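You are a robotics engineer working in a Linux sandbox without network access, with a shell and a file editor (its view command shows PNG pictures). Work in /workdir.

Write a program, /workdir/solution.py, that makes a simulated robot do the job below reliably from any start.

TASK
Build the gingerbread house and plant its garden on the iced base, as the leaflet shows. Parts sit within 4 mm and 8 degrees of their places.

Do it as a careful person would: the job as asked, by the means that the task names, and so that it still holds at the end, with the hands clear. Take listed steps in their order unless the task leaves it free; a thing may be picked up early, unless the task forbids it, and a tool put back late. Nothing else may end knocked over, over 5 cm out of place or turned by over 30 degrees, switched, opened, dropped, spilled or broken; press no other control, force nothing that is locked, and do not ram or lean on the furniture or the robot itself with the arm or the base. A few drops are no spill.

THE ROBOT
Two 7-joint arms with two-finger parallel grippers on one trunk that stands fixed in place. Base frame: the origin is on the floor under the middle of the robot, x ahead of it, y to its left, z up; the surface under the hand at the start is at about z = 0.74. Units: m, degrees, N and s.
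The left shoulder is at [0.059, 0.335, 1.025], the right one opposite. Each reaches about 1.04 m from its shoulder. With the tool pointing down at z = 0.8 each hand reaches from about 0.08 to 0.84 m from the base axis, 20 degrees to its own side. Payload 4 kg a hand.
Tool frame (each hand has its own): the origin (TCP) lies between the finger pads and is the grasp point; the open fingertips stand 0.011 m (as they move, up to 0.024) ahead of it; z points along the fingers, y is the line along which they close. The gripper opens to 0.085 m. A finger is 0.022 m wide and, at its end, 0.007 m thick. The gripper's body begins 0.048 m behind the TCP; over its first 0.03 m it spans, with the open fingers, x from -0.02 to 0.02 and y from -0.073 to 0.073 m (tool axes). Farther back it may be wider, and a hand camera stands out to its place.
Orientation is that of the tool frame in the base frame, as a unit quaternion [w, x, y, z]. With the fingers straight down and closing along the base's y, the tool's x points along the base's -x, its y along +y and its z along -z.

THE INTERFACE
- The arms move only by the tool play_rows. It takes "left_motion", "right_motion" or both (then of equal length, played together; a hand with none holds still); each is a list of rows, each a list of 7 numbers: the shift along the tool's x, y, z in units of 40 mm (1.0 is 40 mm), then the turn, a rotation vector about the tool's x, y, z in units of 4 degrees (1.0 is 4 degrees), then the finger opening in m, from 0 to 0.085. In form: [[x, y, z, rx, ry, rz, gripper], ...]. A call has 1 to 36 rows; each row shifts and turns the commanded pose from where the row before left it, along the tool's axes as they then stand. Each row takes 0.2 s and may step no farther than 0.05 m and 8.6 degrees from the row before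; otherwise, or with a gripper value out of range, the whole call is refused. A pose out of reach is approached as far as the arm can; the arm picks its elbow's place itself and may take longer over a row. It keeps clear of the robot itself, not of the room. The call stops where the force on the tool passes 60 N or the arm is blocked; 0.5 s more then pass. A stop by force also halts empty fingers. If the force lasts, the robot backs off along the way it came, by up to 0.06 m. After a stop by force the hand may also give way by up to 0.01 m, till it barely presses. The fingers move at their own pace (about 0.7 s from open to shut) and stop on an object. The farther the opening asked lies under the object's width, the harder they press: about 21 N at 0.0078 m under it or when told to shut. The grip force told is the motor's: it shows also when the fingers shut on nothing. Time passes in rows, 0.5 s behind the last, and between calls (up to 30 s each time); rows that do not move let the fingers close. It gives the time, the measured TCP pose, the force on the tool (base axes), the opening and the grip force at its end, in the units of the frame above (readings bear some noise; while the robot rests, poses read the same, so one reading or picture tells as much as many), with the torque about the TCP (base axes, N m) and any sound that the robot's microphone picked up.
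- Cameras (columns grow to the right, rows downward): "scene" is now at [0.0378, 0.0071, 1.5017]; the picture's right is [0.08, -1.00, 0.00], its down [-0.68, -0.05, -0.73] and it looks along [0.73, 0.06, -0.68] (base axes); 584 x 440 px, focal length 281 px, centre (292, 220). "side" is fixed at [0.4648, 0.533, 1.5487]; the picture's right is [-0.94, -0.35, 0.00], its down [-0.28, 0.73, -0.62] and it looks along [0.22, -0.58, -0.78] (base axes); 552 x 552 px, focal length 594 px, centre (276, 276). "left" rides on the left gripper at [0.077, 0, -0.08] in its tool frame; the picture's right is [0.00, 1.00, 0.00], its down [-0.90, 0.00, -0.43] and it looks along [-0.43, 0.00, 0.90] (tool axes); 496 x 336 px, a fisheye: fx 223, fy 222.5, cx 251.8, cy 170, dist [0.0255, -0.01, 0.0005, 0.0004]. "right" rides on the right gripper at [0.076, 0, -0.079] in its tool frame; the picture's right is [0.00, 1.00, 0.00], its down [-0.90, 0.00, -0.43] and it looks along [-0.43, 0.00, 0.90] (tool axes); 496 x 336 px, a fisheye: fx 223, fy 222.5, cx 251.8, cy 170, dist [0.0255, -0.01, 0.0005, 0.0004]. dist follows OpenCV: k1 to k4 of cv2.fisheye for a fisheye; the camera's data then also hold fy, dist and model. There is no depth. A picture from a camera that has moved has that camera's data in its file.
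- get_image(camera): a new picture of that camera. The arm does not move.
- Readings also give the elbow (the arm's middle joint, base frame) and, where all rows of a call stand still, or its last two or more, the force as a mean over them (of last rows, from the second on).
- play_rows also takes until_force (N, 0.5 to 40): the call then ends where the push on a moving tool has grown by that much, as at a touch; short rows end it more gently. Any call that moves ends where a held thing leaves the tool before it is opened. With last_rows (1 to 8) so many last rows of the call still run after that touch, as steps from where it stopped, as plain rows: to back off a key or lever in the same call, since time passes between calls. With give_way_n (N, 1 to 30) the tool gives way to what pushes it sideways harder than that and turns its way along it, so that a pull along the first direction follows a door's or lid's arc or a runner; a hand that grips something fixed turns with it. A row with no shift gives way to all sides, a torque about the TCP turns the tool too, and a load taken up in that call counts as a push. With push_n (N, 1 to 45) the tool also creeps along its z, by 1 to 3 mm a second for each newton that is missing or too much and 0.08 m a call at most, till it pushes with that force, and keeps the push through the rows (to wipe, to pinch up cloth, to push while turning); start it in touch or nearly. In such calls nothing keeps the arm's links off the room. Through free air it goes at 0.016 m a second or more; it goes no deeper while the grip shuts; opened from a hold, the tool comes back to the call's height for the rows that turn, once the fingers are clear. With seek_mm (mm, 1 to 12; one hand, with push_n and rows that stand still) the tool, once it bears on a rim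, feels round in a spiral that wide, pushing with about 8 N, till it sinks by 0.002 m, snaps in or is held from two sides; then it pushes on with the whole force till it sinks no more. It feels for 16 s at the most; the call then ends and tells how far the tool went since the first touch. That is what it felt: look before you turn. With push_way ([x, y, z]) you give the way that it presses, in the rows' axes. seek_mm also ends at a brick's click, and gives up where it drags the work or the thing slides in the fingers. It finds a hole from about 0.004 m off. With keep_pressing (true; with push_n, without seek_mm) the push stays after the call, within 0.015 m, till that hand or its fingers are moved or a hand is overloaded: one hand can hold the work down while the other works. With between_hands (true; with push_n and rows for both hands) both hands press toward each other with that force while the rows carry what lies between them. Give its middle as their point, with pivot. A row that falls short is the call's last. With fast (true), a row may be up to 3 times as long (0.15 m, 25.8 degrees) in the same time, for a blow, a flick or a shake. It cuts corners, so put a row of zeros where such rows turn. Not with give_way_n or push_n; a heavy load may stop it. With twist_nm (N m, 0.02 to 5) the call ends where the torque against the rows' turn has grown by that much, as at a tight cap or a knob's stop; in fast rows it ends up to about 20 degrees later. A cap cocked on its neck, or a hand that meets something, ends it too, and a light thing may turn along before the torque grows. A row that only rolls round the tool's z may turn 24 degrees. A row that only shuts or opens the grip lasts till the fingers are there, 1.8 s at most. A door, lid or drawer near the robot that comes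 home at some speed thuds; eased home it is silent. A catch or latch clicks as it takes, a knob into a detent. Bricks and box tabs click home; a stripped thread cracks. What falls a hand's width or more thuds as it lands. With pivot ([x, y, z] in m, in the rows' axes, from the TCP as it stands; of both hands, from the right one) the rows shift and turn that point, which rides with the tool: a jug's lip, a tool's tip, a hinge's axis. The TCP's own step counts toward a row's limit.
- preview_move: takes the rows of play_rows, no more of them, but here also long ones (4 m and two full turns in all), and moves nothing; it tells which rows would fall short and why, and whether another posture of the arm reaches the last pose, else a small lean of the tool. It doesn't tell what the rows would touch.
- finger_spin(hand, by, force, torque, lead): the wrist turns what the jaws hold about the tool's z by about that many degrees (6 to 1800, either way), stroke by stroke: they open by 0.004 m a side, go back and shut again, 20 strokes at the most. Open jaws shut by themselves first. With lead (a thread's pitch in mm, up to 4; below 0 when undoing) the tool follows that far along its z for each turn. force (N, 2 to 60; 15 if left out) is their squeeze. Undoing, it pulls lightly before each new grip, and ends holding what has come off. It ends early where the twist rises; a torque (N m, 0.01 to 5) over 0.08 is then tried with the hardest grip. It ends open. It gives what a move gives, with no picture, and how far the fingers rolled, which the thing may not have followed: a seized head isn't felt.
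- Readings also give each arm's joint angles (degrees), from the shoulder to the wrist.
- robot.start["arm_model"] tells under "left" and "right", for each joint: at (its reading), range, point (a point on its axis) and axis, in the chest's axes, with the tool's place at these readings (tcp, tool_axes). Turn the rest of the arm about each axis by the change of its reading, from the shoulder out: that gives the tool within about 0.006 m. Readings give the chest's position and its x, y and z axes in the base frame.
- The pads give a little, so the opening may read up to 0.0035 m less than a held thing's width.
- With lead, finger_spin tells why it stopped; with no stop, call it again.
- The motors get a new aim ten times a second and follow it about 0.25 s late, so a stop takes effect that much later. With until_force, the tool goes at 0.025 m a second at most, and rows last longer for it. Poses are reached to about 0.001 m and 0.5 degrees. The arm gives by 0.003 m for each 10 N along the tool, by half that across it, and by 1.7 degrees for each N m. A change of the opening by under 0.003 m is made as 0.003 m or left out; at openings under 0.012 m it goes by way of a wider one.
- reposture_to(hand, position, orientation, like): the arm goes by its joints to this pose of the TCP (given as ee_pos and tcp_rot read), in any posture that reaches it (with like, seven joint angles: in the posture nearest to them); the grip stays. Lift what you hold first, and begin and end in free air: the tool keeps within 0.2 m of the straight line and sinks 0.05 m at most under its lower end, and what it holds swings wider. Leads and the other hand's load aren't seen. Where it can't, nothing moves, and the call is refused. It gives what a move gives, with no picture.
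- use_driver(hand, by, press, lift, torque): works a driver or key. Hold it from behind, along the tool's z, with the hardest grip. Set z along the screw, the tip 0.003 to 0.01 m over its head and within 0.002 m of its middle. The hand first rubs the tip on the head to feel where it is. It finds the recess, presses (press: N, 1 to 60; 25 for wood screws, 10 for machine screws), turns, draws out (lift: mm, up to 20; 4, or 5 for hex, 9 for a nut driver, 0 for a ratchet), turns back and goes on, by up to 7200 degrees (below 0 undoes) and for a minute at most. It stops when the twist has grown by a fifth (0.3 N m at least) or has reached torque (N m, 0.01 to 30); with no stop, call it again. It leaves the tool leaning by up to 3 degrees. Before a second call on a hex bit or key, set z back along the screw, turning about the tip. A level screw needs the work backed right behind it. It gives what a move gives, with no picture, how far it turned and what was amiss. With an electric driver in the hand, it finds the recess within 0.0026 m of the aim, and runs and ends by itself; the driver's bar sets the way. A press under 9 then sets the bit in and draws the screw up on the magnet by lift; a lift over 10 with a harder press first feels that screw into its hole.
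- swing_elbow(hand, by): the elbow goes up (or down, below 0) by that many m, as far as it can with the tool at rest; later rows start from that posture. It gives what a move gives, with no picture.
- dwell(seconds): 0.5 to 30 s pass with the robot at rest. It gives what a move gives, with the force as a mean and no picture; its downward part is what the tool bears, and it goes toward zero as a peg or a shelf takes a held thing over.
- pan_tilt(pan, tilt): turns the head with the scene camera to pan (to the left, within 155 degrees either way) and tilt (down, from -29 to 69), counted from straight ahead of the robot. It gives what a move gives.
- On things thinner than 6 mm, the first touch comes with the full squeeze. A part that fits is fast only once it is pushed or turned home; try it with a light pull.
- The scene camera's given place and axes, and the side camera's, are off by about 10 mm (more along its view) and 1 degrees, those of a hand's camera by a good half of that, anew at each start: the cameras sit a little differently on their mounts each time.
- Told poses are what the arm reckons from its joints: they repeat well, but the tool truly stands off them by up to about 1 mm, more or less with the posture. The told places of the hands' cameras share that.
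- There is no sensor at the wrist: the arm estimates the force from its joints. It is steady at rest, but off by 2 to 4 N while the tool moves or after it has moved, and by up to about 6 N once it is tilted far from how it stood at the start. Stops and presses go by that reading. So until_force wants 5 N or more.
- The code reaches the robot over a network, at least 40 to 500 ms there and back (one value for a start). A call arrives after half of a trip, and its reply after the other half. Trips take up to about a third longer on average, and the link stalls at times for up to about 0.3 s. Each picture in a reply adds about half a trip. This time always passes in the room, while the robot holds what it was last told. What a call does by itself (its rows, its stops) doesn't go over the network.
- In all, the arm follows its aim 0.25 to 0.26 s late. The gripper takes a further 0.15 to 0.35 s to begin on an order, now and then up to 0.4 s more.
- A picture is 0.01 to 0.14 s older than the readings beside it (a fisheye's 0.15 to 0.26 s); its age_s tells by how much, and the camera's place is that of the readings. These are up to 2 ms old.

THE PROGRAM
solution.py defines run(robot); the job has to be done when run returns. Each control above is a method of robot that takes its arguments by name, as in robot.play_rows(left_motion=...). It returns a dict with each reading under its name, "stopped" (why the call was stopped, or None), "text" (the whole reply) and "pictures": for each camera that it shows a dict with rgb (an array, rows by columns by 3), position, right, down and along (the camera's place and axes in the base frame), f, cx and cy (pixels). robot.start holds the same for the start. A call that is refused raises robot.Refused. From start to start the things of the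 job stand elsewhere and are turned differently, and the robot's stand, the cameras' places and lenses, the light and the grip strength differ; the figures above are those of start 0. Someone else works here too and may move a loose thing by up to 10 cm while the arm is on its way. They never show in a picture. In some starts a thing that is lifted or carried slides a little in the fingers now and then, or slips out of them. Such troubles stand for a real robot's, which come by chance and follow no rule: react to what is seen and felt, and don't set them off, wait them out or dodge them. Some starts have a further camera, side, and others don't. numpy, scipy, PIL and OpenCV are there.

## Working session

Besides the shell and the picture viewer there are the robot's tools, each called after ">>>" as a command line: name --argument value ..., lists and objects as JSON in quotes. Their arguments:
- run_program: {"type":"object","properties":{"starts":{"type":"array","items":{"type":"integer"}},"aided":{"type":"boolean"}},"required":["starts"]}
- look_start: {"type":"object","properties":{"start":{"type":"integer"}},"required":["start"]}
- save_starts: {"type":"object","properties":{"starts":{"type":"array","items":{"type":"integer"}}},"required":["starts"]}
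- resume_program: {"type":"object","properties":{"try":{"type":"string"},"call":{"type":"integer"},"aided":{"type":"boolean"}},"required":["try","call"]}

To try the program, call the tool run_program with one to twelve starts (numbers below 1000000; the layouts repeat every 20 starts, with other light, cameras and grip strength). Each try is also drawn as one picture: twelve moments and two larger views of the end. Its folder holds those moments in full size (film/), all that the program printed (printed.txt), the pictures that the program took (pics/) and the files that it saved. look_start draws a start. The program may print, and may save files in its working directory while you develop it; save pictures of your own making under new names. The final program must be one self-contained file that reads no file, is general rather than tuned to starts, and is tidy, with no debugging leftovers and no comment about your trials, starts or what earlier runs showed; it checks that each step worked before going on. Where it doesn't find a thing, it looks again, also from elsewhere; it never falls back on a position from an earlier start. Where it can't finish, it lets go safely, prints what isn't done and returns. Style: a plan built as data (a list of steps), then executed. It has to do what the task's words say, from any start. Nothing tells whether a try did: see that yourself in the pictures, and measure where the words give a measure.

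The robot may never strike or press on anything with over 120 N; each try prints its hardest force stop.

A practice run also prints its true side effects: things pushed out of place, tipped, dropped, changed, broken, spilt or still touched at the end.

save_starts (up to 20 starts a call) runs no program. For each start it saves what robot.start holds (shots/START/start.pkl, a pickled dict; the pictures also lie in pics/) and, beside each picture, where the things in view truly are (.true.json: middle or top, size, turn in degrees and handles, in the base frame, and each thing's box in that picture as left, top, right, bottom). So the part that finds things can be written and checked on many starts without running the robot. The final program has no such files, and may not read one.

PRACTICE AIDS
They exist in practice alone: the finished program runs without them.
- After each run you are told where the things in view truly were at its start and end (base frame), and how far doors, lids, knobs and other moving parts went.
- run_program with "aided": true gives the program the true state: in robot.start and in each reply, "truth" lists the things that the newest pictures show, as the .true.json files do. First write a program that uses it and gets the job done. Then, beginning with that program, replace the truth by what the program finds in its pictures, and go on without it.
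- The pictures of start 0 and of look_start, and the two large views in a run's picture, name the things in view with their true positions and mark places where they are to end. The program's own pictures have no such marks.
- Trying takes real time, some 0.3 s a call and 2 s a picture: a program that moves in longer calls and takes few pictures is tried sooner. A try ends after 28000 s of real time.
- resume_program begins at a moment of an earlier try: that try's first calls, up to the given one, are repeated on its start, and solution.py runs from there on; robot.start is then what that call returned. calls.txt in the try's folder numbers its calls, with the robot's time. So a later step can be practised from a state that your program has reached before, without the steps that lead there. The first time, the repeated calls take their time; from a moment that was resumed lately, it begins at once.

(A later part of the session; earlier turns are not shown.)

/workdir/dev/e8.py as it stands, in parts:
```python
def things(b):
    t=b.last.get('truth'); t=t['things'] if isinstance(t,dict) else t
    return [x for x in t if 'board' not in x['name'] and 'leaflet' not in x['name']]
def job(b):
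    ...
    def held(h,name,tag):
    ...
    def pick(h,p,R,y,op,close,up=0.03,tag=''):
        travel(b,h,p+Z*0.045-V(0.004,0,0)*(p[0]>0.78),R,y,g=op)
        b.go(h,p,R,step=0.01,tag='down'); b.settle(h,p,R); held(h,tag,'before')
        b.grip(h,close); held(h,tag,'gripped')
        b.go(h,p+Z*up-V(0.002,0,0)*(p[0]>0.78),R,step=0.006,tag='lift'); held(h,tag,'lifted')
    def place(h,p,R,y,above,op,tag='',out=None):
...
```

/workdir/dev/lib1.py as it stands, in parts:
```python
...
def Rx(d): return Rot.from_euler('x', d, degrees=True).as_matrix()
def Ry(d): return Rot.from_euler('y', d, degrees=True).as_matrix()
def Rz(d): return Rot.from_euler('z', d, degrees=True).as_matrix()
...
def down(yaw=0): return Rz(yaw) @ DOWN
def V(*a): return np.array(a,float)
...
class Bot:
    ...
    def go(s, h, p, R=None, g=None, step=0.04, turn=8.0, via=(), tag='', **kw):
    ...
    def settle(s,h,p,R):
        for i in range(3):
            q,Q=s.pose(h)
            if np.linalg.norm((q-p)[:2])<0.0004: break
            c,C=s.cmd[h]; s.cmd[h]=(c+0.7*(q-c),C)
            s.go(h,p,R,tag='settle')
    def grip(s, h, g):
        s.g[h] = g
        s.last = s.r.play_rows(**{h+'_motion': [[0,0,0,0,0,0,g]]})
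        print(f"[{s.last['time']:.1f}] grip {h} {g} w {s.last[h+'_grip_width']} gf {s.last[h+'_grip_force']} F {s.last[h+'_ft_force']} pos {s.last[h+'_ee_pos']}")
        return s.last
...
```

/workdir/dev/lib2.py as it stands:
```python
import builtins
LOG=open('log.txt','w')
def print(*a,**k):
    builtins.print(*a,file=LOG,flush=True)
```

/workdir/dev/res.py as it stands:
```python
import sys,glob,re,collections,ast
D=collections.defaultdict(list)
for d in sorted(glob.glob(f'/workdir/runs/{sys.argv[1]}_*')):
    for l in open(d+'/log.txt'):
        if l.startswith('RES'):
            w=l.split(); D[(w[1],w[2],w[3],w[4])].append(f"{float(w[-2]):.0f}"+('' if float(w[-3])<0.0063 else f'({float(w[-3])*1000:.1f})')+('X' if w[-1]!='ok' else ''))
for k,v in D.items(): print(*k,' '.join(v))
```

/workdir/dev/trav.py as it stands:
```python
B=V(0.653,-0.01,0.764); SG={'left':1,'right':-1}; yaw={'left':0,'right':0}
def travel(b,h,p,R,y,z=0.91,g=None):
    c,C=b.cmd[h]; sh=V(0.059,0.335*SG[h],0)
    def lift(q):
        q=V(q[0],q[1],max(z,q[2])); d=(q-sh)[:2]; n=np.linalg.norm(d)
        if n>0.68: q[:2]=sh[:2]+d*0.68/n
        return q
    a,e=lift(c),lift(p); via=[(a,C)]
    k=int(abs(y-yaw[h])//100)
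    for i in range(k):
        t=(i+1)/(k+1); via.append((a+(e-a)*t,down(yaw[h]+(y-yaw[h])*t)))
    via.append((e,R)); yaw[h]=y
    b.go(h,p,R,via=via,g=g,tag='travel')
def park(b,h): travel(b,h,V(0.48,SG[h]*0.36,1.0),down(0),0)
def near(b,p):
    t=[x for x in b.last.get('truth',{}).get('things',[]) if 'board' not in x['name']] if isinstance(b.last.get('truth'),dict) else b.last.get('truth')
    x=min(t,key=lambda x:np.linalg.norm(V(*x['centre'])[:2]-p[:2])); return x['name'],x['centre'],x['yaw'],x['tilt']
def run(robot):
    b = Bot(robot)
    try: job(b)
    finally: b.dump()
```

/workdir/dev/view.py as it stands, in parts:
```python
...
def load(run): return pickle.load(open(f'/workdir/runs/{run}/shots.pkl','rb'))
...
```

>>> run_program --starts '[4,5,2]' --aided true

```text
start 4: the program ran to its end; ended at 305 s after 202 calls; force stops 0; side effects: house side0 broken; house gable0 broken; house side1 broken; house gable1 broken; picture: runs/011_start4/film.png
truly, at the start (base frame, m): gingerbread wall middle [0.723, 0.235, 0.773], turned -90.0 degrees; gingerbread gable middle [0.793, 0.235, 0.792], turned -90.0 degrees; gingerbread roof middle [0.648, 0.235, 0.759], turned 0.0 degrees; gingerbread wall middle [0.723, -0.255, 0.773], turned -90.0 degrees; gingerbread gable middle [0.793, -0.255, 0.792], turned -90.0 degrees; gingerbread roof middle [0.648, -0.255, 0.759], turned 0.0 degrees; peppermint stick middle [0.799, -0.01, 0.764], turned 0.0 degrees; sugar tree middle [0.568, 0.155, 0.78], turned -90.0 degrees; sugar tree middle [0.568, 0.251, 0.78], turned -90.0 degrees; sugar tree middle [0.568, -0.25, 0.78], turned -90.0 degrees; orange lollipop middle [0.568, 0.203, 0.78], turned -90.0 degrees; orange lollipop middle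 [0.568, -0.31, 0.78], turned -90.0 degrees; red toadstool middle [0.568, 0.299, 0.771], turned -90.0 degrees; red toadstool middle [0.568, -0.19, 0.771], turned -90.0 degrees; iced base middle [0.653, -0.01, 0.759], turned -90.0 degrees; green work board middle [0.683, -0.01, 0.752], turned -90.0 degrees
truly, at the end (base frame, m): gingerbread wall middle [-10.304, -8.096, -59.975], turned -90.0 degrees; gingerbread gable middle [-11.306, -8.096, -59.956], turned -88.0 degrees; gingerbread roof middle [0.648, 0.235, 0.759], turned 0.0 degrees; gingerbread wall middle [-13.303, -8.095, -59.975], turned -87.0 degrees; gingerbread gable middle [0.793, -0.255, 0.792], turned -88.0 degrees; gingerbread roof middle [0.648, -0.255, 0.759], turned 0.0 degrees; peppermint stick middle [0.799, -0.01, 0.764], turned 0.0 degrees; sugar tree middle [0.568, 0.155, 0.78], turned -90.0 degrees; sugar tree middle [0.568, 0.251, 0.78], turned -90.0 degrees; sugar tree middle [0.568, -0.25, 0.78], turned -90.0 degrees; orange lollipop middle [0.568, 0.203, 0.78], turned -90.0 degrees; orange lollipop middle [0.568, -0.31, 0.78], turned -90.0 degrees; red toadstool middle [0.568, 0.299, 0.771], turned -90.0 degrees; red toadstool middle [0.568, -0.19, 0.771], turned -90.0 degrees

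start 5: the program ran to its end; ended at 281 s after 211 calls; force stops 0; side effects: house side0 broken; house gable0 broken; house side1 broken; house gable1 broken; picture: runs/011_start5/film.png
truly, at the start (base frame, m): gingerbread wall middle [0.723, 0.235, 0.773], turned -90.0 degrees; gingerbread gable middle [0.793, 0.235, 0.792], turned -90.0 degrees; gingerbread roof middle [0.648, 0.235, 0.759], turned 0.0 degrees; gingerbread wall middle [0.723, -0.255, 0.773], turned -90.0 degrees; gingerbread gable middle [0.793, -0.255, 0.792], turned -90.0 degrees; gingerbread roof middle [0.648, -0.255, 0.759], turned 0.0 degrees; peppermint stick middle [0.799, -0.01, 0.764], turned 0.0 degrees; sugar tree middle [0.568, 0.155, 0.78], turned -90.0 degrees; sugar tree middle [0.568, 0.251, 0.78], turned -90.0 degrees; sugar tree middle [0.568, -0.25, 0.78], turned -90.0 degrees; orange lollipop middle [0.568, 0.203, 0.78], turned -90.0 degrees; orange lollipop middle [0.568, -0.31, 0.78], turned -90.0 degrees; red toadstool middle [0.568, 0.299, 0.771], turned -90.0 degrees; red toadstool middle [0.568, -0.19, 0.771], turned -90.0 degrees; iced base middle [0.653, -0.01, 0.759], turned -90.0 degrees; green work board middle [0.683, -0.01, 0.752], turned -90.0 degrees
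truly, at the end (base frame, m): gingerbread wall middle [-10.303, -8.096, -59.975], turned -90.0 degrees; gingerbread gable middle [-11.306, -8.096, -59.956], turned -88.0 degrees; gingerbread roof middle [0.648, 0.235, 0.759], turned 0.0 degrees; gingerbread wall middle [-13.303, -8.095, -59.975], turned -87.0 degrees; gingerbread gable middle [0.793, -0.255, 0.792], turned -88.0 degrees; gingerbread roof middle [0.648, -0.255, 0.759], turned 0.0 degrees; peppermint stick middle [0.799, -0.01, 0.764], turned 0.0 degrees; sugar tree middle [0.568, 0.155, 0.78], turned -90.0 degrees; sugar tree middle [0.568, 0.251, 0.78], turned -90.0 degrees; sugar tree middle [0.568, -0.25, 0.78], turned -90.0 degrees; orange lollipop middle [0.568, 0.203, 0.78], turned -90.0 degrees; orange lollipop middle [0.568, -0.31, 0.78], turned -90.0 degrees; red toadstool middle [0.568, 0.299, 0.771], turned -90.0 degrees; red toadstool middle [0.568, -0.19, 0.771], turned -90.0 degrees

start 2: the program ran to its end; ended at 222 s after 161 calls; force stops 0; side effects: house side0 broken; house gable0 broken; house side1 broken; house gable1 broken; picture: runs/011_start2/film.png
truly, at the start (base frame, m): gingerbread wall middle [0.723, 0.235, 0.773], turned -90.0 degrees; gingerbread gable middle [0.793, 0.235, 0.792], turned -90.0 degrees; gingerbread roof middle [0.648, 0.235, 0.759], turned 0.0 degrees; gingerbread wall middle [0.723, -0.255, 0.773], turned -90.0 degrees; gingerbread gable middle [0.793, -0.255, 0.792], turned -90.0 degrees; gingerbread roof middle [0.648, -0.255, 0.759], turned 0.0 degrees; peppermint stick middle [0.799, -0.01, 0.764], turned 0.0 degrees; sugar tree middle [0.568, 0.155, 0.78], turned -90.0 degrees; sugar tree middle [0.568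, 0.251, 0.78], turned -90.0 degrees; sugar tree middle [0.568, -0.25, 0.78], turned -90.0 degrees; orange lollipop middle [0.568, 0.203, 0.78], turned -90.0 degrees; orange lollipop middle [0.568, -0.31, 0.78], turned -90.0 degrees; red toadstool middle [0.568, 0.299, 0.771], turned -90.0 degrees; red toadstool middle [0.568, -0.19, 0.771], turned -90.0 degrees; iced base middle [0.653, -0.01, 0.759], turned -90.0 degrees; green work board middle [0.683, -0.01, 0.752], turned -90.0 degrees
truly, at the end (base frame, m): gingerbread wall middle [-10.303, -8.096, -59.975], turned -90.0 degrees; gingerbread gable middle [-11.306, -8.095, -59.956], turned -90.0 degrees; gingerbread roof middle [0.648, 0.235, 0.759], turned 0.0 degrees; gingerbread wall middle [-13.303, -8.095, -59.975], turned -87.0 degrees; gingerbread gable middle [0.793, -0.255, 0.792], turned -88.0 degrees; gingerbread roof middle [0.648, -0.255, 0.759], turned 0.0 degrees; peppermint stick middle [0.799, -0.01, 0.764], turned 0.0 degrees; sugar tree middle [0.568, 0.155, 0.78], turned -90.0 degrees; sugar tree middle [0.568, 0.251, 0.78], turned -90.0 degrees; sugar tree middle [0.568, -0.25, 0.78], turned -90.0 degrees; orange lollipop middle [0.568, 0.203, 0.78], turned -90.0 degrees; orange lollipop middle [0.568, -0.31, 0.78], turned -90.0 degrees; red toadstool middle [0.568, 0.299, 0.771], turned -90.0 degrees; red toadstool middle [0.568, -0.19, 0.771], turned -90.0 degrees
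```

```bash
cd /workdir; ls runs | tail -3; python3 dev/res.py 011
```

```text
011_start2
011_start4
011_start5
wall left 0 d 26(7.6)X 34(7.1)X 34X
gable left 0 d 6 20X 6 6 6 6 6 6 7 6
wall right 4 d 25X 31X 26(6.4)X
gable right 0 d 6 4 25 4 6 6 6 6 7 35 8 6
gable right 0 c 5 4 2 1 3 6 3 6 3 6 1 6
gable right 0 i 5 4 25 6 5 33 5 7 6
gable right 0 j 5 5 6 6 6 6
gable right 0 k 24 25 32 8 35 35
gable right 4 d 4(6.4) 5(6.9) 19(6.5) 30(6.5) 6(6.4) 6(6.8)
gable right 4 e 24(6.4) 24(6.4) 33(6.5) 33(6.5) 33(6.4) 34(6.4)
gable right 4 h 21(6.4) 22(6.4) 29(6.5) 30(6.5) 32(6.4) 32(6.4)
gable right 4 l 24(6.4) 25(6.4) 32(6.5) 14(6.5) 35(6.4) 35(6.4)
gable right 4 f 23(6.4) 22(6.4) 9(6.5) 8(6.5) 33(6.4) 35(6.4)
gable right 5 e 24(6.9) 23(6.9) 31(6.8) 31(6.8) 33(6.8) 32(6.8)
gable right 5 f 8(6.9) 21(6.9) 9(6.8) 27(6.8) 31(6.8) 31(6.8)
gable left 0 c 6 1 6 2 6 6 6 5
gable left 0 i 5 5 6 5 6 6
gable left 4 d 5(6.5) 7(6.8) 6(6.4) 5(6.4)
gable left 4 e 25X 28X
```

```bash
cd /workdir; python3 - <<'E'
import re,glob
for d in sorted(glob.glob('runs/01[01]_start[45]')):
    t0=0;out=[]
    for l in open(d+'/log.txt'):
        m=re.match(r'\[([\d.]+)\] (\w+)',l)
        if m:
            t=float(m[1])
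            if m[2]=='grip':
                w=l.split(); g=float(w[3])
                if g<0.02: out.append(f"{g*1000:.1f}>{float(w[5])*1000:.1f}/{float(w[7]):.0f}N/{t-t0:.1f}s")
                else: out.append(f'[{float(w[5])*1000:.1f}]')
            t0=t
    print(d,' '.join(out)[:2600])
E
python3 - <<'E'
import pickle
s=pickle.load(open('/workdir/shots/4/start.pkl','rb'))
print(s['text'][:3000]); print([k for k in s])
E
```

```text
runs/010_start4 12.0>11.6/0N/1.4s 5.5>6.1/1N/1.2s [27.9] 12.0>11.9/0N/1.4s 5.5>6.1/0N/1.2s [27.9] 12.0>11.9/0N/1.3s 5.5>6.1/0N/1.4s [27.9] 5.5>6.1/0N/1.6s [27.9] 5.5>6.5/0N/1.6s [28.6] 5.5>6.1/3N/1.4s [27.9] 12.0>11.9/0N/1.4s 5.0>7.1/26N/1.2s [27.9] 7.0>8.2/0N/1.6s 4.0>6.1/16N/1.6s [27.9] 9.0>9.2/0N/1.4s 5.0>6.1/4N/1.4s [27.9] 9.0>9.9/0N/1.4s 5.0>6.1/4N/1.6s [27.9] 9.0>9.9/0N/1.6s 5.0>6.1/6N/1.8s [27.9] 8.0>8.2/0N/1.4s 4.5>6.1/6N/1.7s [27.9] 8.0>8.2/0N/1.3s 4.5>6.1/6N/1.6s [27.9] 8.0>8.2/0N/1.6s 4.5>6.1/7N/1.6s [27.9] 7.0>8.2/0N/1.6s 4.0>6.8/33N/1.5s [27.9] 12.0>11.9/0N/1.4s 5.0>6.1/33N/1.4s [27.9] 12.0>11.9/0N/1.4s 5.0>6.1/6N/2.3s [27.9] 12.0>11.9/0N/1.4s 5.0>6.1/6N/1.4s [27.9] 12.0>11.9/0N/1.4s 4.0>6.1/33N/1.4s [27.9] 12.0>11.9/0N/1.4s 4.0>6.1/32N/1.4s [27.9] 12.0>11.9/0N/1.4s 4.0>6.1/31N/1.1s [27.9] 5.0>6.1/32N/2.1s [27.9] 5.0>6.1/32N/1.8s [27.9] 5.0>6.1/32N/1.8s [27.9] 7.0>8.2/0N/1.4s 4.0>6.1/33N/1.8s [27.9] 7.0>6.1/0N/1.4s 4.0>6.1/32N/1.4s [27.9] 7.0>6.1/0N/1.6s 4.0>6.1/32N/1.4s [27.9]
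runs/010_start5 12.0>11.6/0N/1.3s 5.5>6.0/2N/1.0s [27.9] 12.0>12.0/0N/1.2s 5.5>6.0/0N/1.2s [27.9] 12.0>12.0/0N/1.2s 5.5>6.0/0N/1.2s [27.9] 5.5>6.4/0N/1.4s [28.3] 5.5>6.0/5N/1.3s [27.9] 5.5>6.0/0N/1.4s [27.9] 12.0>12.0/0N/1.2s 5.0>6.0/6N/1.1s [27.9] 12.0>12.0/0N/1.2s 5.0>6.8/35N/1.3s [27.9] 7.0>8.1/0N/1.3s 4.0>3.2/30N/1.4s [27.9] 9.0>8.5/0N/1.2s 5.0>6.0/4N/1.5s [27.9] 9.0>10.0/0N/1.2s 5.0>6.0/6N/1.4s [27.9] 9.0>10.0/0N/1.2s 5.0>6.0/6N/1.4s [27.9] 8.0>8.1/0N/1.2s 4.5>6.0/7N/1.7s [27.9] 8.0>8.1/0N/1.3s 4.5>6.0/5N/1.3s [27.9] 8.0>8.1/0N/1.2s 4.5>6.0/7N/1.4s [27.9] 7.0>8.1/0N/1.2s 4.0>6.4/35N/1.5s [27.9] 12.0>12.0/0N/1.4s 5.0>6.0/34N/1.3s [27.9] 12.0>12.0/0N/1.3s 5.0>6.0/7N/2.1s [27.9] 12.0>12.0/0N/1.2s 5.0>6.0/34N/1.2s [27.9] 12.0>12.0/0N/1.2s 4.0>6.0/35N/1.2s [27.9] 12.0>12.0/0N/1.2s 4.0>6.0/35N/1.2s [27.9] 12.0>12.0/0N/1.2s 4.0>6.0/35N/1.2s [27.9] 5.0>6.0/6N/2.1s [27.9] 5.0>6.0/35N/2.0s [27.9] 5.0>6.0/7N/2.3s [27.9] 7.0>8.1/0N/1.3s 4.0>6.0/35N/1.4s [27.9] 7.0>8.1/0N/1.4s 4.0>6.0/34N/1.5s [27.9] 7.0>6.0/0N/1.3s 4.0>6.0/34N/1.0s [27.9]
runs/011_start4 8.0>7.5/0N/2.3s 4.5>7.1/34N/1.8s [27.9] 8.0>8.2/0N/2.4s 4.5>6.1/6N/1.6s [27.9] 8.0>8.2/0N/1.4s 4.5>6.1/6N/1.8s [27.9] 8.0>8.2/0N/1.3s 4.5>6.1/6N/1.5s [27.9] 8.0>8.2/0N/1.6s 4.5>6.1/5N/1.8s [27.9] 9.0>9.9/0N/1.4s 5.0>6.1/6N/1.7s [27.9] 9.0>9.9/0N/1.5s 5.0>6.1/2N/1.6s [27.9] 9.0>9.9/0N/1.4s 5.0>6.1/6N/1.8s [27.9] 9.0>9.9/0N/1.5s 5.0>6.1/2N/1.8s [27.9] 8.0>8.2/0N/1.4s 4.8>6.1/6N/1.5s [27.9] 8.0>8.2/0N/1.4s 4.8>6.1/5N/1.6s [27.9] 8.0>8.2/0N/1.4s 4.8>6.1/6N/1.6s [27.9] 8.0>8.2/0N/2.5s 4.5>6.5/6N/1.7s [27.9] 8.0>8.2/0N/1.6s 4.5>6.8/6N/1.5s [27.9] 12.0>11.9/0N/1.7s 4.0>2.7/26N/1.6s [27.9] 8.0>8.8/0N/2.4s 4.5>6.1/30N/1.7s [27.9] 8.0>8.2/0N/2.4s 4.5>6.1/6N/1.5s [27.9] 8.0>8.2/0N/1.4s 4.5>6.1/6N/1.7s [27.9] 8.0>8.2/0N/1.4s 4.5>6.1/6N/1.6s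 [27.9] 8.0>8.2/0N/1.6s 4.5>6.1/6N/1.5s [27.9] 9.0>9.9/0N/1.4s 5.0>6.1/3N/1.8s [27.9] 9.0>9.9/0N/1.3s 5.0>6.1/6N/2.0s [27.9] 9.0>9.9/0N/1.4s 5.0>6.1/3N/1.8s [27.9] 9.0>9.9/0N/1.6s 5.0>6.1/6N/1.8s [27.9] 8.0>8.2/0N/1.6s 4.8>6.1/5N/1.6s [27.9] 8.0>8.2/0N/1.5s 4.8>6.1/5N/1.6s [27.9] 8.0>8.2/0N/1.4s 4.8>6.1/32N/1.5s [27.9] 10.0>9.9/0N/1.4s 4.5>6.1/7N/1.4s [27.9] 10.0>9.9/0N/1.5s 4.5>6.1/6N/1.4s [27.9] 8.0>8.2/0N/1.4s 4.0>6.1/33N/1.8s [27.9] 8.0>8.2/0N/1.6s 4.0>6.1/8N/1.6s [27.9] 8.0>8.2/0N/2.4s 4.5>6.5/19N/1.4s [27.9] 8.0>8.2/0N/1.4s 4.5>6.5/31N/1.7s [27.9] 12.0>11.9/0N/1.4s 4.0>6.5/32N/1.1s [27.9] 12.0>11.9/0N/1.6s 4.0>6.5/33N/1.5s [27.9] 5.0>6.5/30N/1.8s [27.9] 5.0>6.5/29N/1.3s [27.9] 3.0>6.5/32N/1.8s [27.9] 3.0>6.5/13N/1.4s [27.9] 7.0>8.2/0N/1.4s 4.0>6.5/8N/1.6s [27.9] 7.0>8.2/0N/1.4s 4.0>6.5/9N/1.6s [27.9] 12.0>11.9/0N/2.4s 4.0>6.8/31N/1.4s [27.9] 12.0>11.9/0N/1.3s 4.0>6.8/31N/1.4s [27.9] 7.0>8.2/0N/1.4s 4.0>6.8/9N/1.7s [27.9] 7.0>7.1/2N/1.4s 4.0>6.8/27N/1.2s [27.9]
runs/011_start5 8.0>7.5/0N/2.1s 4.5>5.6/33N/1.5s [27.9] 8.0>8.1/0N/2.3s 4.5>6.0/7N/1.5s [27.9] 8.0>8.1/0N/1.3s 4.5>6.0/6N/1.4s [27.9] 8.0>8.1/0N/1.4s 4.5>6.0/6N/1.4s [27.9] 8.0>8.1/0N/1.2s 4.5>6.0/7N/1.6s [27.9] 9.0>10.0/0N/1.4s 5.0>6.0/6N/1.4s [27.9] 9.0>10.0/0N/1.2s 5.0>6.0/7N/1.7s [27.9] 9.0>10.0/0N/1.2s 5.0>6.0/6N/1.6s [27.9] 9.0>10.0/0N/1.3s 5.0>6.0/6N/1.4s [27.9] 8.0>8.1/0N/1.2s 4.8>6.0/5N/1.4s [27.9] 8.0>8.1/0N/1.4s 4.8>6.0/7N/1.8s [27.9] 8.0>8.1/0N/1.2s 4.8>6.0/7N/1.3s [27.9] 8.0>8.1/0N/2.0s 4.5>6.4/6N/1.4s [27.9] 8.0>8.1/0N/1.2s 4.5>6.4/6N/1.3s [27.9] 12.0>12.0/0N/1.2s 4.0>3.2/28N/1.2s [27.9] 8.0>7.2/0N/2.1s 4.5>6.4/27N/1.2s [27.9] 8.0>8.1/0N/2.0s 4.5>6.0/6N/1.5s [27.9] 8.0>8.1/0N/1.2s 4.5>6.0/34N/1.5s [27.9] 8.0>8.1/0N/1.4s 4.5>6.0/8N/1.5s [27.9] 8.0>8.1/0N/1.2s 4.5>6.0/7N/1.6s [27.9] 9.0>10.0/0N/1.4s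 5.0>6.0/3N/1.7s [27.9] 9.0>10.0/0N/1.3s 5.0>6.0/5N/1.4s [27.9] 9.0>10.0/0N/1.4s 5.0>6.0/1N/1.4s [27.9] 9.0>10.0/0N/1.2s 5.0>6.0/6N/1.8s [27.9] 8.0>8.1/0N/1.3s 4.8>6.0/5N/1.5s [27.9] 8.0>8.1/0N/1.5s 4.8>6.0/6N/1.6s [27.9] 8.0>8.1/0N/1.3s 4.8>6.0/6N/1.5s [27.9] 10.0>10.0/0N/1.3s 4.5>6.0/6N/1.0s [27.9] 10.0>10.0/0N/1.2s 4.5>6.0/7N/1.3s [27.9] 8.0>8.1/0N/1.4s 4.0>6.0/34N/1.7s [27.9] 8.0>8.1/0N/1.2s 4.0>6.0/35N/1.6s [27.9] 8.0>8.1/0N/2.2s 4.5>6.4/6N/1.5s [27.9] 8.0>8.1/0N/1.4s 4.5>6.8/6N/1.5s [27.9] 12.0>12.0/0N/1.2s 4.0>6.4/33N/1.2s [27.9] 12.0>12.0/0N/1.2s 4.0>6.4/35N/2.0s [27.9] 5.0>6.4/32N/1.6s [27.9] 5.0>6.4/32N/1.2s [27.9] 3.0>6.4/35N/1.7s [27.9] 3.0>6.4/34N/1.9s [27.9] 7.0>8.1/0N/1.4s 4.0>6.4/33N/1.6s [27.9] 7.0>8.1/0N/1.2s 4.0>6.4/33N/1.5s [27.9] 12.0>12.0/0N/2.2s 4.0>6.8/33N/1.3s [27.9] 12.0>12.0/0N/1.2s 4.0>6.8/33N/1.3s [27.9] 7.0>8.1/0N/1.3s 4.0>6.8/32N/1.5s [27.9] 7.0>8.1/0N/1.5s 4.0>6.8/31N/1.4s [27.9]
time: 0.0
left_ee_pos: [0.4356, 0.147, 1.0605]
left_tcp_rot: [0.0, 0.001, 1.0, 0.0]
left_ft_force: [0.0, 0.0, 0.0]
left_wrist_torque: [0.0, 0.0, 0.0]
left_grip_width: 0.0853
left_grip_force: 0.1
left_joint angles: [-3.0, 19.5, -40.6, 85.2, 12.7, 80.1, 141.9]
left_elbow: [0.1959, 0.3441, 1.4229]
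right_ee_pos: [0.5135, -0.1768, 1.0378]
right_tcp_rot: [0.0, 0.0, 1.0, 0.0]
right_ft_force: [0.0, 0.0, 0.0]
right_wrist_torque: [0.0, 0.0, 0.0]
right_grip_width: 0.0853
right_grip_force: 0.0
right_joint angles: [-8.7, 30.9, -46.9, 76.3, 22.2, 82.1, 143.0]
right_elbow: [0.268, -0.37, 1.388]
chest position: [-0.0001, -0.0002, 1.0248]
chest axes: [[1.0, -0.0004, 0.0], [0.0004, 1.0, 0.0], [0.0, 0.0, 1.0]]
head pan, tilt: [-2.9, 47.1]
['stopped', 'text', 'time', 'left_ee_pos', 'left_tcp_rot', 'left_ft_force', 'left_wrist_torque', 'left_grip_width', 'left_grip_force', 'left_joint angles', 'left_elbow', 'right_ee_pos', 'right_tcp_rot', 'right_ft_force', 'right_wrist_torque', 'right_grip_width', 'right_grip_force', 'right_joint angles', 'right_elbow', 'chest position', 'chest axes', 'head pan, tilt', 'pictures', 'arm_model']
```

```bash
cd /workdir; cat > dev/e10.py <<'E'
def job(b):
    rng=np.random.default_rng(int(abs(b.last['left_ee_pos'][0])*1e4))
    def g(h,v,tag):
        t=b.last['time']; w=b.last[h+'_grip_width']
        b.last=b.r.play_rows(**{h+'_motion':[[0,0,0,0,0,0,float(v)]]}); b.g[h]=v
        print('G',tag,round(w*1000,1),round(v*1000,2),round(b.last[h+'_grip_width']*1000,1),b.last[h+'_grip_force'],round(b.last['time']-t,1))
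    park(b,'left'); park(b,'right')
    for i in range(90): g('left',rng.uniform(0.002,0.02),'free')
    h='right'; s=-1; y=-0.255; R=Ry(-3.5)@Rx(-12*s)@down(90*s); p=V(0.793,y,0.748)+Ry(-3.5)@V(0,0,0.068)
    travel(b,h,p+Z*0.045-V(0.004,0,0),R,-90,g=0.028); b.go(h,p,R,step=0.01,tag='down'); b.settle(h,p,R)
    for i in range(110):
        g(h,rng.uniform(0.016,0.028),'open')
        if i%2: g(h,rng.uniform(0.008,0.013),'near')
        g(h,rng.uniform(0.0049,0.0057),'shut')
    g(h,0.028,'open')
E
cat dev/lib2.py dev/lib1.py dev/trav.py dev/e10.py > solution.py
```

```text
(no output)
```

>>> run_program --starts '[5]' --aided true

```text
start 5: the program ran to its end; ended at 472 s after 370 calls; force stops 0; side effects: house gable1 broken; picture: runs/012_start5/film.png
truly, at the start (base frame, m): gingerbread wall middle [0.723, 0.235, 0.773], turned -90.0 degrees; gingerbread gable middle [0.793, 0.235, 0.792], turned -90.0 degrees; gingerbread roof middle [0.648, 0.235, 0.759], turned 0.0 degrees; gingerbread wall middle [0.723, -0.255, 0.773], turned -90.0 degrees; gingerbread gable middle [0.793, -0.255, 0.792], turned -90.0 degrees; gingerbread roof middle [0.648, -0.255, 0.759], turned 0.0 degrees; peppermint stick middle [0.799, -0.01, 0.764], turned 0.0 degrees; sugar tree middle [0.568, 0.155, 0.78], turned -90.0 degrees; sugar tree middle [0.568, 0.251, 0.78], turned -90.0 degrees; sugar tree middle [0.568, -0.25, 0.78], turned -90.0 degrees; orange lollipop middle [0.568, 0.203, 0.78], turned -90.0 degrees; orange lollipop middle [0.568, -0.31, 0.78], turned -90.0 degrees; red toadstool middle [0.568, 0.299, 0.771], turned -90.0 degrees; red toadstool middle [0.568, -0.19, 0.771], turned -90.0 degrees; iced base middle [0.653,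 -0.01, 0.759], turned -90.0 degrees; green work board middle [0.683, -0.01, 0.752], turned -90.0 degrees
truly, at the end (base frame, m): gingerbread wall middle [0.723, 0.235, 0.773], turned -90.0 degrees; gingerbread gable middle [0.793, 0.235, 0.792], turned -90.0 degrees; gingerbread roof middle [0.648, 0.235, 0.759], turned 0.0 degrees; gingerbread wall middle [0.723, -0.255, 0.773], turned -90.0 degrees; gingerbread gable middle [-14.306, -8.094, -59.956], turned -90.0 degrees; gingerbread roof middle [0.648, -0.255, 0.759], turned 0.0 degrees; peppermint stick middle [0.799, -0.01, 0.764], turned 0.0 degrees; sugar tree middle [0.568, 0.155, 0.78], turned -90.0 degrees; sugar tree middle [0.568, 0.251, 0.78], turned -90.0 degrees; sugar tree middle [0.568, -0.25, 0.78], turned -90.0 degrees; orange lollipop middle [0.568, 0.203, 0.78], turned -90.0 degrees; orange lollipop middle [0.568, -0.31, 0.78], turned -90.0 degrees; red toadstool middle [0.568, 0.299, 0.771], turned -90.0 degrees; red toadstool middle [0.568, -0.19, 0.771], turned -90.0 degrees; green work board middle [0.683, -0.01, 0.752], turned -90.0 degrees; iced base middle [0.653, -0.01, 0.759], turned -90.0 degrees
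```

```bash
cd /workdir; ls runs | tail -1; grep "G free" runs/012_start5/log.txt | awk '{printf "%s>%s=%s(%.1f,%ss) ", $3,$4,$5,$5-$3,$7}'; echo; echo; grep "G shut" runs/012_start5/log.txt | sort -k4 -n | awk '{printf "%s>%s=%s/%.0fN/%s  ", $3,$4,$5,$6,$7}'
```

```text
012_start5
85.2>7.72=8.5(-76.7,1.6s) 8.5>14.36=14.4(5.9,1.1s) 14.4>5.45=4.8(-9.6,1.2s) 4.8>14.32=14.0(9.2,1.0s) 14.0>12.47=14.0(0.0,0.8s) 14.0>18.07=17.9(3.9,1.3s) 17.9>2.83=2.0(-15.9,1.2s) 2.0>5.33=6.0(4.0,1.3s) 6.0>13.4=13.3(7.3,1.2s) 13.3>2.45=2.0(-11.3,1.4s) 2.0>9.25=8.5(6.5,1.4s) 8.5>9.12=8.5(0.0,0.9s) 8.5>13.85=13.7(5.2,1.0s) 13.7>14.01=13.7(0.0,0.8s) 13.7>17.67=17.5(3.8,1.0s) 17.5>12.87=12.3(-5.2,1.3s) 12.3>7.11=6.8(-5.5,1.2s) 6.8>2.73=3.2(-3.6,1.7s) 3.2>13.22=13.3(10.1,1.2s) 13.3>4.04=4.8(-8.5,1.2s) 4.8>18.01=17.9(13.1,1.2s) 17.9>18.83=17.9(0.0,0.9s) 17.9>13.3=12.7(-5.2,1.2s) 12.7>13.91=12.7(0.0,0.8s) 12.7>19.31=18.9(6.2,1.3s) 18.9>19.16=18.9(0.0,0.8s) 18.9>4.68=3.6(-15.3,1.4s) 3.6>16.4=16.8(13.2,1.3s) 16.8>9.34=9.6(-7.2,1.2s) 9.6>13.03=13.7(4.1,1.3s) 13.7>19.54=19.6(5.9,1.2s) 19.6>13.04=13.7(-5.9,1.2s) 13.7>5.83=5.2(-8.5,1.2s) 5.2>16.88=17.2(12.0,1.3s) 17.2>6.69=6.0(-11.2,1.0s) 6.0>3.16=11.2(5.2,1.5s) 11.2>6.72=6.4(-4.8,1.0s) 6.4>2.92=2.3(-4.1,1.3s) 2.3>18.91=18.5(16.2,1.3s) 18.5>7.8=7.2(-11.3,1.2s) 7.2>13.29=13.3(6.1,1.0s) 13.3>10.04=10.4(-2.9,1.3s) 10.4>15.63=15.2(4.8,1.1s) 15.2>17.96=18.5(3.3,1.3s) 18.5>11.63=11.2(-7.3,1.0s) 11.2>7.83=7.2(-4.0,1.4s) 7.2>12.36=12.0(4.8,1.0s) 12.0>12.57=12.0(0.0,0.8s) 12.0>5.35=6.0(-6.0,1.2s) 6.0>13.04=13.3(7.3,1.3s) 13.3>3.54=4.4(-8.9,1.2s) 4.4>18.28=18.5(14.1,1.4s) 18.5>2.42=2.9(-15.6,1.2s) 2.9>18.53=18.9(16.0,1.2s) 18.9>9.51=9.6(-9.3,1.2s) 9.6>6.18=5.6(-4.0,1.4s) 5.6>15.86=15.6(10.0,1.2s) 15.6>14.64=15.6(0.0,0.9s) 15.6>19.84=19.6(4.0,1.2s) 19.6>11.42=11.6(-8.0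,1.0s) 11.6>6.63=7.5(-4.1,1.2s) 7.5>2.82=3.2(-4.3,1.4s) 3.2>2.63=3.2(0.0,0.9s) 3.2>2.98=3.2(0.0,0.8s) 3.2>10.37=10.4(7.2,1.2s) 10.4>10.46=10.4(0.0,0.9s) 10.4>12.24=13.3(2.9,1.4s) 13.3>19.25=19.2(5.9,1.3s) 19.2>15.01=15.2(-4.0,1.2s) 15.2>11.16=11.2(-4.0,1.2s) 11.2>8.28=7.2(-4.0,1.5s) 7.2>12.99=13.3(6.1,1.2s) 13.3>13.18=13.3(0.0,0.8s) 13.3>7.4=6.4(-6.9,1.5s) 6.4>12.69=12.3(5.9,1.2s) 12.3>3.38=3.2(-9.1,1.2s) 3.2>12.27=12.0(8.8,1.3s) 12.0>19.46=19.2(7.2,1.2s) 19.2>2.21=2.3(-16.9,1.2s) 2.3>16.23=16.4(14.1,1.3s) 16.4>6.13=6.8(-9.6,1.4s) 6.8>3.03=2.9(-3.9,1.5s) 2.9>11.5=12.0(9.1,1.2s) 12.0>6.27=6.0(-6.0,1.1s) 6.0>11.74=12.0(6.0,1.0s) 12.0>10.79=10.4(-1.6,1.4s) 10.4>9.37=10.4(0.0,0.8s) 10.4>9.86=10.4(0.0,0.8s) 10.4>13.36=13.7(3.3,1.3s) 13.7>7.7=6.8(-6.9,1.2s) 

12.0>4.91=4.0/0N/1.3  12.3>4.91=4.8/0N/1.2  17.2>4.91=4.4/0N/1.4  10.8>4.93=5.6/0N/1.0  16.0>4.95=4.4/0N/1.3  10.0>4.96=4.4/0N/1.8  10.4>4.96=4.4/0N/1.3  10.8>4.96=6.0/0N/1.0  20.8>4.96=6.0/0N/1.2  21.6>4.96=5.2/0N/1.4  23.7>4.98=5.2/0N/1.2  20.0>5.01=2.9/30N/1.8  22.4>5.01=5.2/0N/1.6  10.4>5.02=4.8/0N/1.2  10.4>5.02=4.8/0N/1.2  24.1>5.02=6.0/1N/1.5  8.1>5.03=6.0/6N/1.4  17.2>5.04=6.0/5N/1.4  18.9>5.04=6.0/7N/2.4  12.0>5.06=4.0/0N/1.2  24.1>5.06=4.4/0N/1.7  12.0>5.07=6.0/0N/1.1  12.7>5.07=5.6/0N/1.2  26.8>5.09=6.0/0N/1.4  11.6>5.11=5.6/0N/1.0  7.5>5.11=5.2/0N/1.5  8.8>5.11=4.4/0N/1.6  13.3>5.12=6.0/6N/1.2  24.4>5.12=4.4/0N/1.2  11.6>5.16=5.2/0N/1.0  12.3>5.17=4.8/0N/1.2  12.0>5.18=4.0/0N/1.0  8.8>5.19=6.0/0N/1.6  10.8>5.2=6.0/0N/1.0  17.5>5.21=5.6/0N/1.3  10.4>5.22=4.8/0N/1.0  10.8>5.22=6.0/0N/1.0  19.6>5.22=4.8/0N/1.2  18.5>5.23=5.2/0N/1.2  24.4>5.24=4.8/0N/1.4  10.0>5.25=4.8/0N/1.4  16.4>5.25=4.8/0N/1.2  21.2>5.25=4.4/0N/1.2  22.0>5.25=5.6/0N/1.3  8.5>5.25=4.8/0N/1.4  8.1>5.26=6.0/0N/1.5  22.0>5.27=6.0/0N/1.2  7.2>5.27=4.8/0N/1.6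  9.6>5.27=4.4/0N/1.5  12.3>5.28=6.0/4N/1.2  20.0>5.28=4.4/0N/1.4  24.1>5.28=5.6/0N/1.4  8.8>5.28=5.6/0N/1.6  10.0>5.3=4.4/0N/1.8  16.8>5.31=6.0/0N/1.5  8.1>5.31=6.0/0N/1.4  12.7>5.32=6.0/0N/1.2  18.9>5.32=5.6/0N/1.2  24.8>5.32=6.0/0N/1.2  9.6>5.32=6.0/0N/1.6  21.6>5.34=5.2/0N/1.2  27.9>5.34=4.4/0N/1.2  8.8>5.36=6.0/0N/1.8  11.2>5.37=4.4/0N/1.2  18.5>5.37=4.8/0N/1.5  25.6>5.37=5.6/0N/1.2  12.7>5.38=5.2/0N/1.3  8.1>5.38=6.0/0N/1.5  12.0>5.39=6.4/0N/1.3  16.4>5.39=4.8/0N/1.2  22.4>5.39=4.8/0N/1.2  13.3>5.4=4.8/0N/1.2  20.8>5.4=6.0/0N/1.2  24.8>5.4=5.6/0N/1.4  10.8>5.42=5.2/0N/1.2  20.0>5.42=6.0/0N/1.2  24.1>5.42=6.0/0N/1.2  17.2>5.44=6.0/0N/1.3  9.6>5.44=5.2/0N/1.2  10.8>5.46=5.2/0N/1.0  11.2>5.46=4.4/0N/1.2  12.0>5.47=6.0/0N/1.2  27.9>5.47=6.0/0N/1.3  27.6>5.49=5.2/0N/1.7  16.4>5.5=4.8/0N/1.2  11.2>5.51=6.0/0N/1.4  16.8>5.51=6.0/0N/1.2  26.8>5.51=5.6/0N/1.2  22.7>5.52=6.0/0N/1.2  12.3>5.53=5.2/0N/1.2  16.8>5.53=5.6/0N/1.1  17.2>5.53=6.4/0N/1.3  22.4>5.53=4.8/0N/1.2  16.8>5.55=5.6/0N/1.3  12.3>5.56=5.2/0N/1.2  24.4>5.57=4.8/0N/1.3  10.0>5.58=6.0/0N/1.6  19.2>5.58=6.0/0N/1.3  9.6>5.59=4.4/0N/1.5  20.0>5.62=6.4/0N/1.3  27.9>5.62=6.0/0N/1.2  12.7>5.63=6.0/0N/1.0  8.5>5.64=6.0/4N/1.5  19.6>5.65=4.8/0N/1.2  23.7>5.66=5.2/0N/1.2  24.8>5.66=5.2/0N/1.2  11.2>5.67=6.4/0N/1.4  24.1>5.67=6.0/0N/1.2  8.8>5.67=5.6/0N/1.5  8.5>5.68=5.2/0N/1.5  
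```

```bash
cd /workdir; grep "G shut" runs/012_start5/log.txt | head -24 | awk '{printf "%s>%s=%s/%.1fN/%s  ", $3,$4,$5,$6,$7}'; echo; tail -14 runs/008_start5/printed.txt | cut -c1-170; for i in 4 5 6 7 8 9; do echo == $i; grep -E "HELD" runs/009_start$i/log.txt | grep -E "lifted|over| in " | awk '{ if ($NF<1.5) print }' | cut -c1-110; done
```

```text
24.1>5.02=6.0/0.6N/1.5  8.1>5.03=6.0/5.8N/1.4  16.8>5.51=6.0/0.3N/1.2  12.7>5.32=6.0/0.0N/1.2  17.2>5.04=6.0/5.3N/1.4  10.8>5.22=6.0/0.2N/1.0  22.7>5.52=6.0/0.2N/1.2  13.3>5.12=6.0/5.6N/1.2  18.9>5.04=6.0/6.6N/2.4  10.8>5.2=6.0/0.1N/1.0  27.9>5.47=6.0/0.1N/1.3  8.5>5.64=6.0/4.0N/1.5  26.8>5.09=6.0/0.5N/1.4  12.7>5.63=6.0/0.0N/1.0  20.0>5.62=6.4/0.2N/1.3  12.3>5.28=6.0/4.4N/1.2  20.0>5.01=2.9/29.5N/1.8  8.1>5.31=6.0/0.1N/1.4  21.2>5.25=4.4/0.2N/1.2  12.3>5.17=4.8/0.0N/1.2  16.8>5.53=5.6/0.0N/1.1  8.8>5.11=4.4/0.0N/1.6  16.4>5.25=4.8/0.1N/1.2  9.6>5.27=4.4/0.0N/1.5  
   HELD toad right gripped [-0.0, -0.0, 23.0] -90.0 0 w 0.0204 gf 13.1
[379.5] lift right [ 0.568 -0.19   0.824] err [0.2 0.4 0.2] rot [0.1 0.1 0.2] F [0.8, 0.6, -1.2] w 0.0216 gf 0.1 stop None 
   HELD toad right lifted [0.0, 0.0, 23.0] -90.0 0 w 0.0216 gf 0.1
[382.1] travel right [ 0.583 -0.1    0.814] err [ 0.8 -0.5  0.9] rot [ 0.1 -0.1  0.1] F [0.2, 0.9, 1.6] w 0.02 gf 12.3 stop None 
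[382.9] settle right [ 0.583 -0.1    0.814] err [ 0.2  0.5 -0.8] rot [0.  0.  0.1] F [0.5, 0.1, 1.4] w 0.02 gf 12.3 stop None 
[383.8] settle right [ 0.583 -0.1    0.814] err [0.2 0.7 0.8] rot [0.2 0.  0.1] F [0.7, 0.0, 0.4] w 0.02 gf 12.5 stop None 
[384.6] settle right [ 0.583 -0.1    0.814] err [-0.8 -0.5 -0.4] rot [0.2 0.  0.1] F [0.4, 0.0, 0.5] w 0.02 gf 12.6 stop None 
   HELD toad right over [1.0, 0.0, 24.0] -90.0 0 w 0.02 gf 12.6
[388.0] insert right [ 0.583 -0.1    0.793] err [-0.5  0.2  0.8] rot [0.2 0.  0.1] F [1.4, 0.5, 4.7] w 0.02 gf 12.2 stop None 
   HELD toad right in [0.0, -0.0, 23.0] -90.0 0 w 0.02 gf 12.2
[389.2] grip right 0.034 w 0.0341 gf 0.1 F [0.4, 1.0, 2.3] pos [0.5825, -0.1009, 0.7928]
[390.5] leave right [ 0.583 -0.1    0.838] err [-0.3 -0.5  0.2] rot [ 0.1 -0.1  0.1] F [-0.3, 1.3, -0.5] w 0.0341 gf 0.0 stop None 
   HELD toad right left [-0.0, -0.0, 67.0] -90.0 0 w 0.0341 gf 0.0
[399.6] travel right [ 0.48 -0.36  1.  ] err [-0.8 -0.3 -0.7] rot [0.2 0.  0. ] F [0.8, 0.0, 0.4] w 0.0341 gf 0.1 stop None 
== 4
== 5
== 6
== 7
== 8
== 9
   HELD roof right lifted [31.0, -2.0, 50.0] 0.0 0 w 0.0148 gf 0.1
   HELD roof right over [44.0, 0.0, 75.0] 90.0 35 w 0.0148 gf 0.0
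   HELD roof right in [57.0, 0.0, 58.0] 90.0 35 w 0.0148 gf 0.0
```

```bash
cd /workdir; python3 - <<'E'
s=open('dev/e8.py').read()
s=s.replace("""        b.grip(h,close); held(h,tag,'gripped')
""","""        if close<0.007:
            for k in range(14):
                b.grip(h,(0.010,0.0124,0.0164,0.0104,0.0112,0.0133,0.0092)[k%7]); b.grip(h,0.0053)
                if b.last[h+'_grip_force']>2: break
            print('   TRIES',tag,h,k+1,b.last[h+'_grip_force'])
        else: b.grip(h,close)
        held(h,tag,'gripped')
""")
s=s.replace("""        b.go(h,p,R,step=0.01,tag='down'); b.settle""","""        if tag=='roof':
            x=min([x for x in things(b) if 'roof' in x['name']],key=lambda x:np.linalg.norm(V(*x['centre'])-p))
            if np.linalg.norm(V(*x['centre'])[:2]-p[:2])>0.002:
                print('   MOVED roof to',x['centre'],x['yaw']); p=V(*x['centre'][:2],p[2]); R=Rz(x['yaw'])@R; b.go(h,p+Z*0.045,R)
        b.go(h,p,R,step=0.01,tag='down'); b.settle""")
open('dev/e11.py','w').write(s)
E
cat dev/lib2.py dev/lib1.py dev/trav.py dev/e11.py > solution.py
cat > dev/surv.py <<'E'
import sys,glob,re
for d in sorted(glob.glob(f'/workdir/runs/{sys.argv[1]}_*'),key=lambda d:int(d.split('start')[1])):
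    out=[];g=None
    for l in open(d+'/log.txt'):
        if 'TRIES' in l: out.append('/'.join(l.split()[3:]))
        if 'MOVED' in l: out.append('\n   '+l.strip())
        m=re.match(r'   HELD (\w+) (\w+) (\w+) (\[.*\]) (\S+) (\S+) w (\S+) gf (\S+)',l)
        if m:
            o=eval(m[4])
            if m[3]=='gripped': g=o; gf=float(m[8])
            if m[3] in('lifted','over','in'):
                if max(abs(a-b) for a,b in zip(o,g))>1.5 or abs(float(m[8])-gf)>2.5: out.append(f'\n   SLID {g} {gf} '+l.strip())
        if l.startswith('[') and 'stop None' not in l and ' stop ' in l and ' insert ' not in l: out.append('\n   '+l.strip()[:260])
        if l.startswith('[') and l.strip().endswith(']') and ' stop None [' in l: out.append('\n   '+l.strip()[:20]+l.split(' stop None')[1].strip()[:200])
    print(d.split('/')[-1],' '.join(out[:22]))
E
```

```text
(no output)
```

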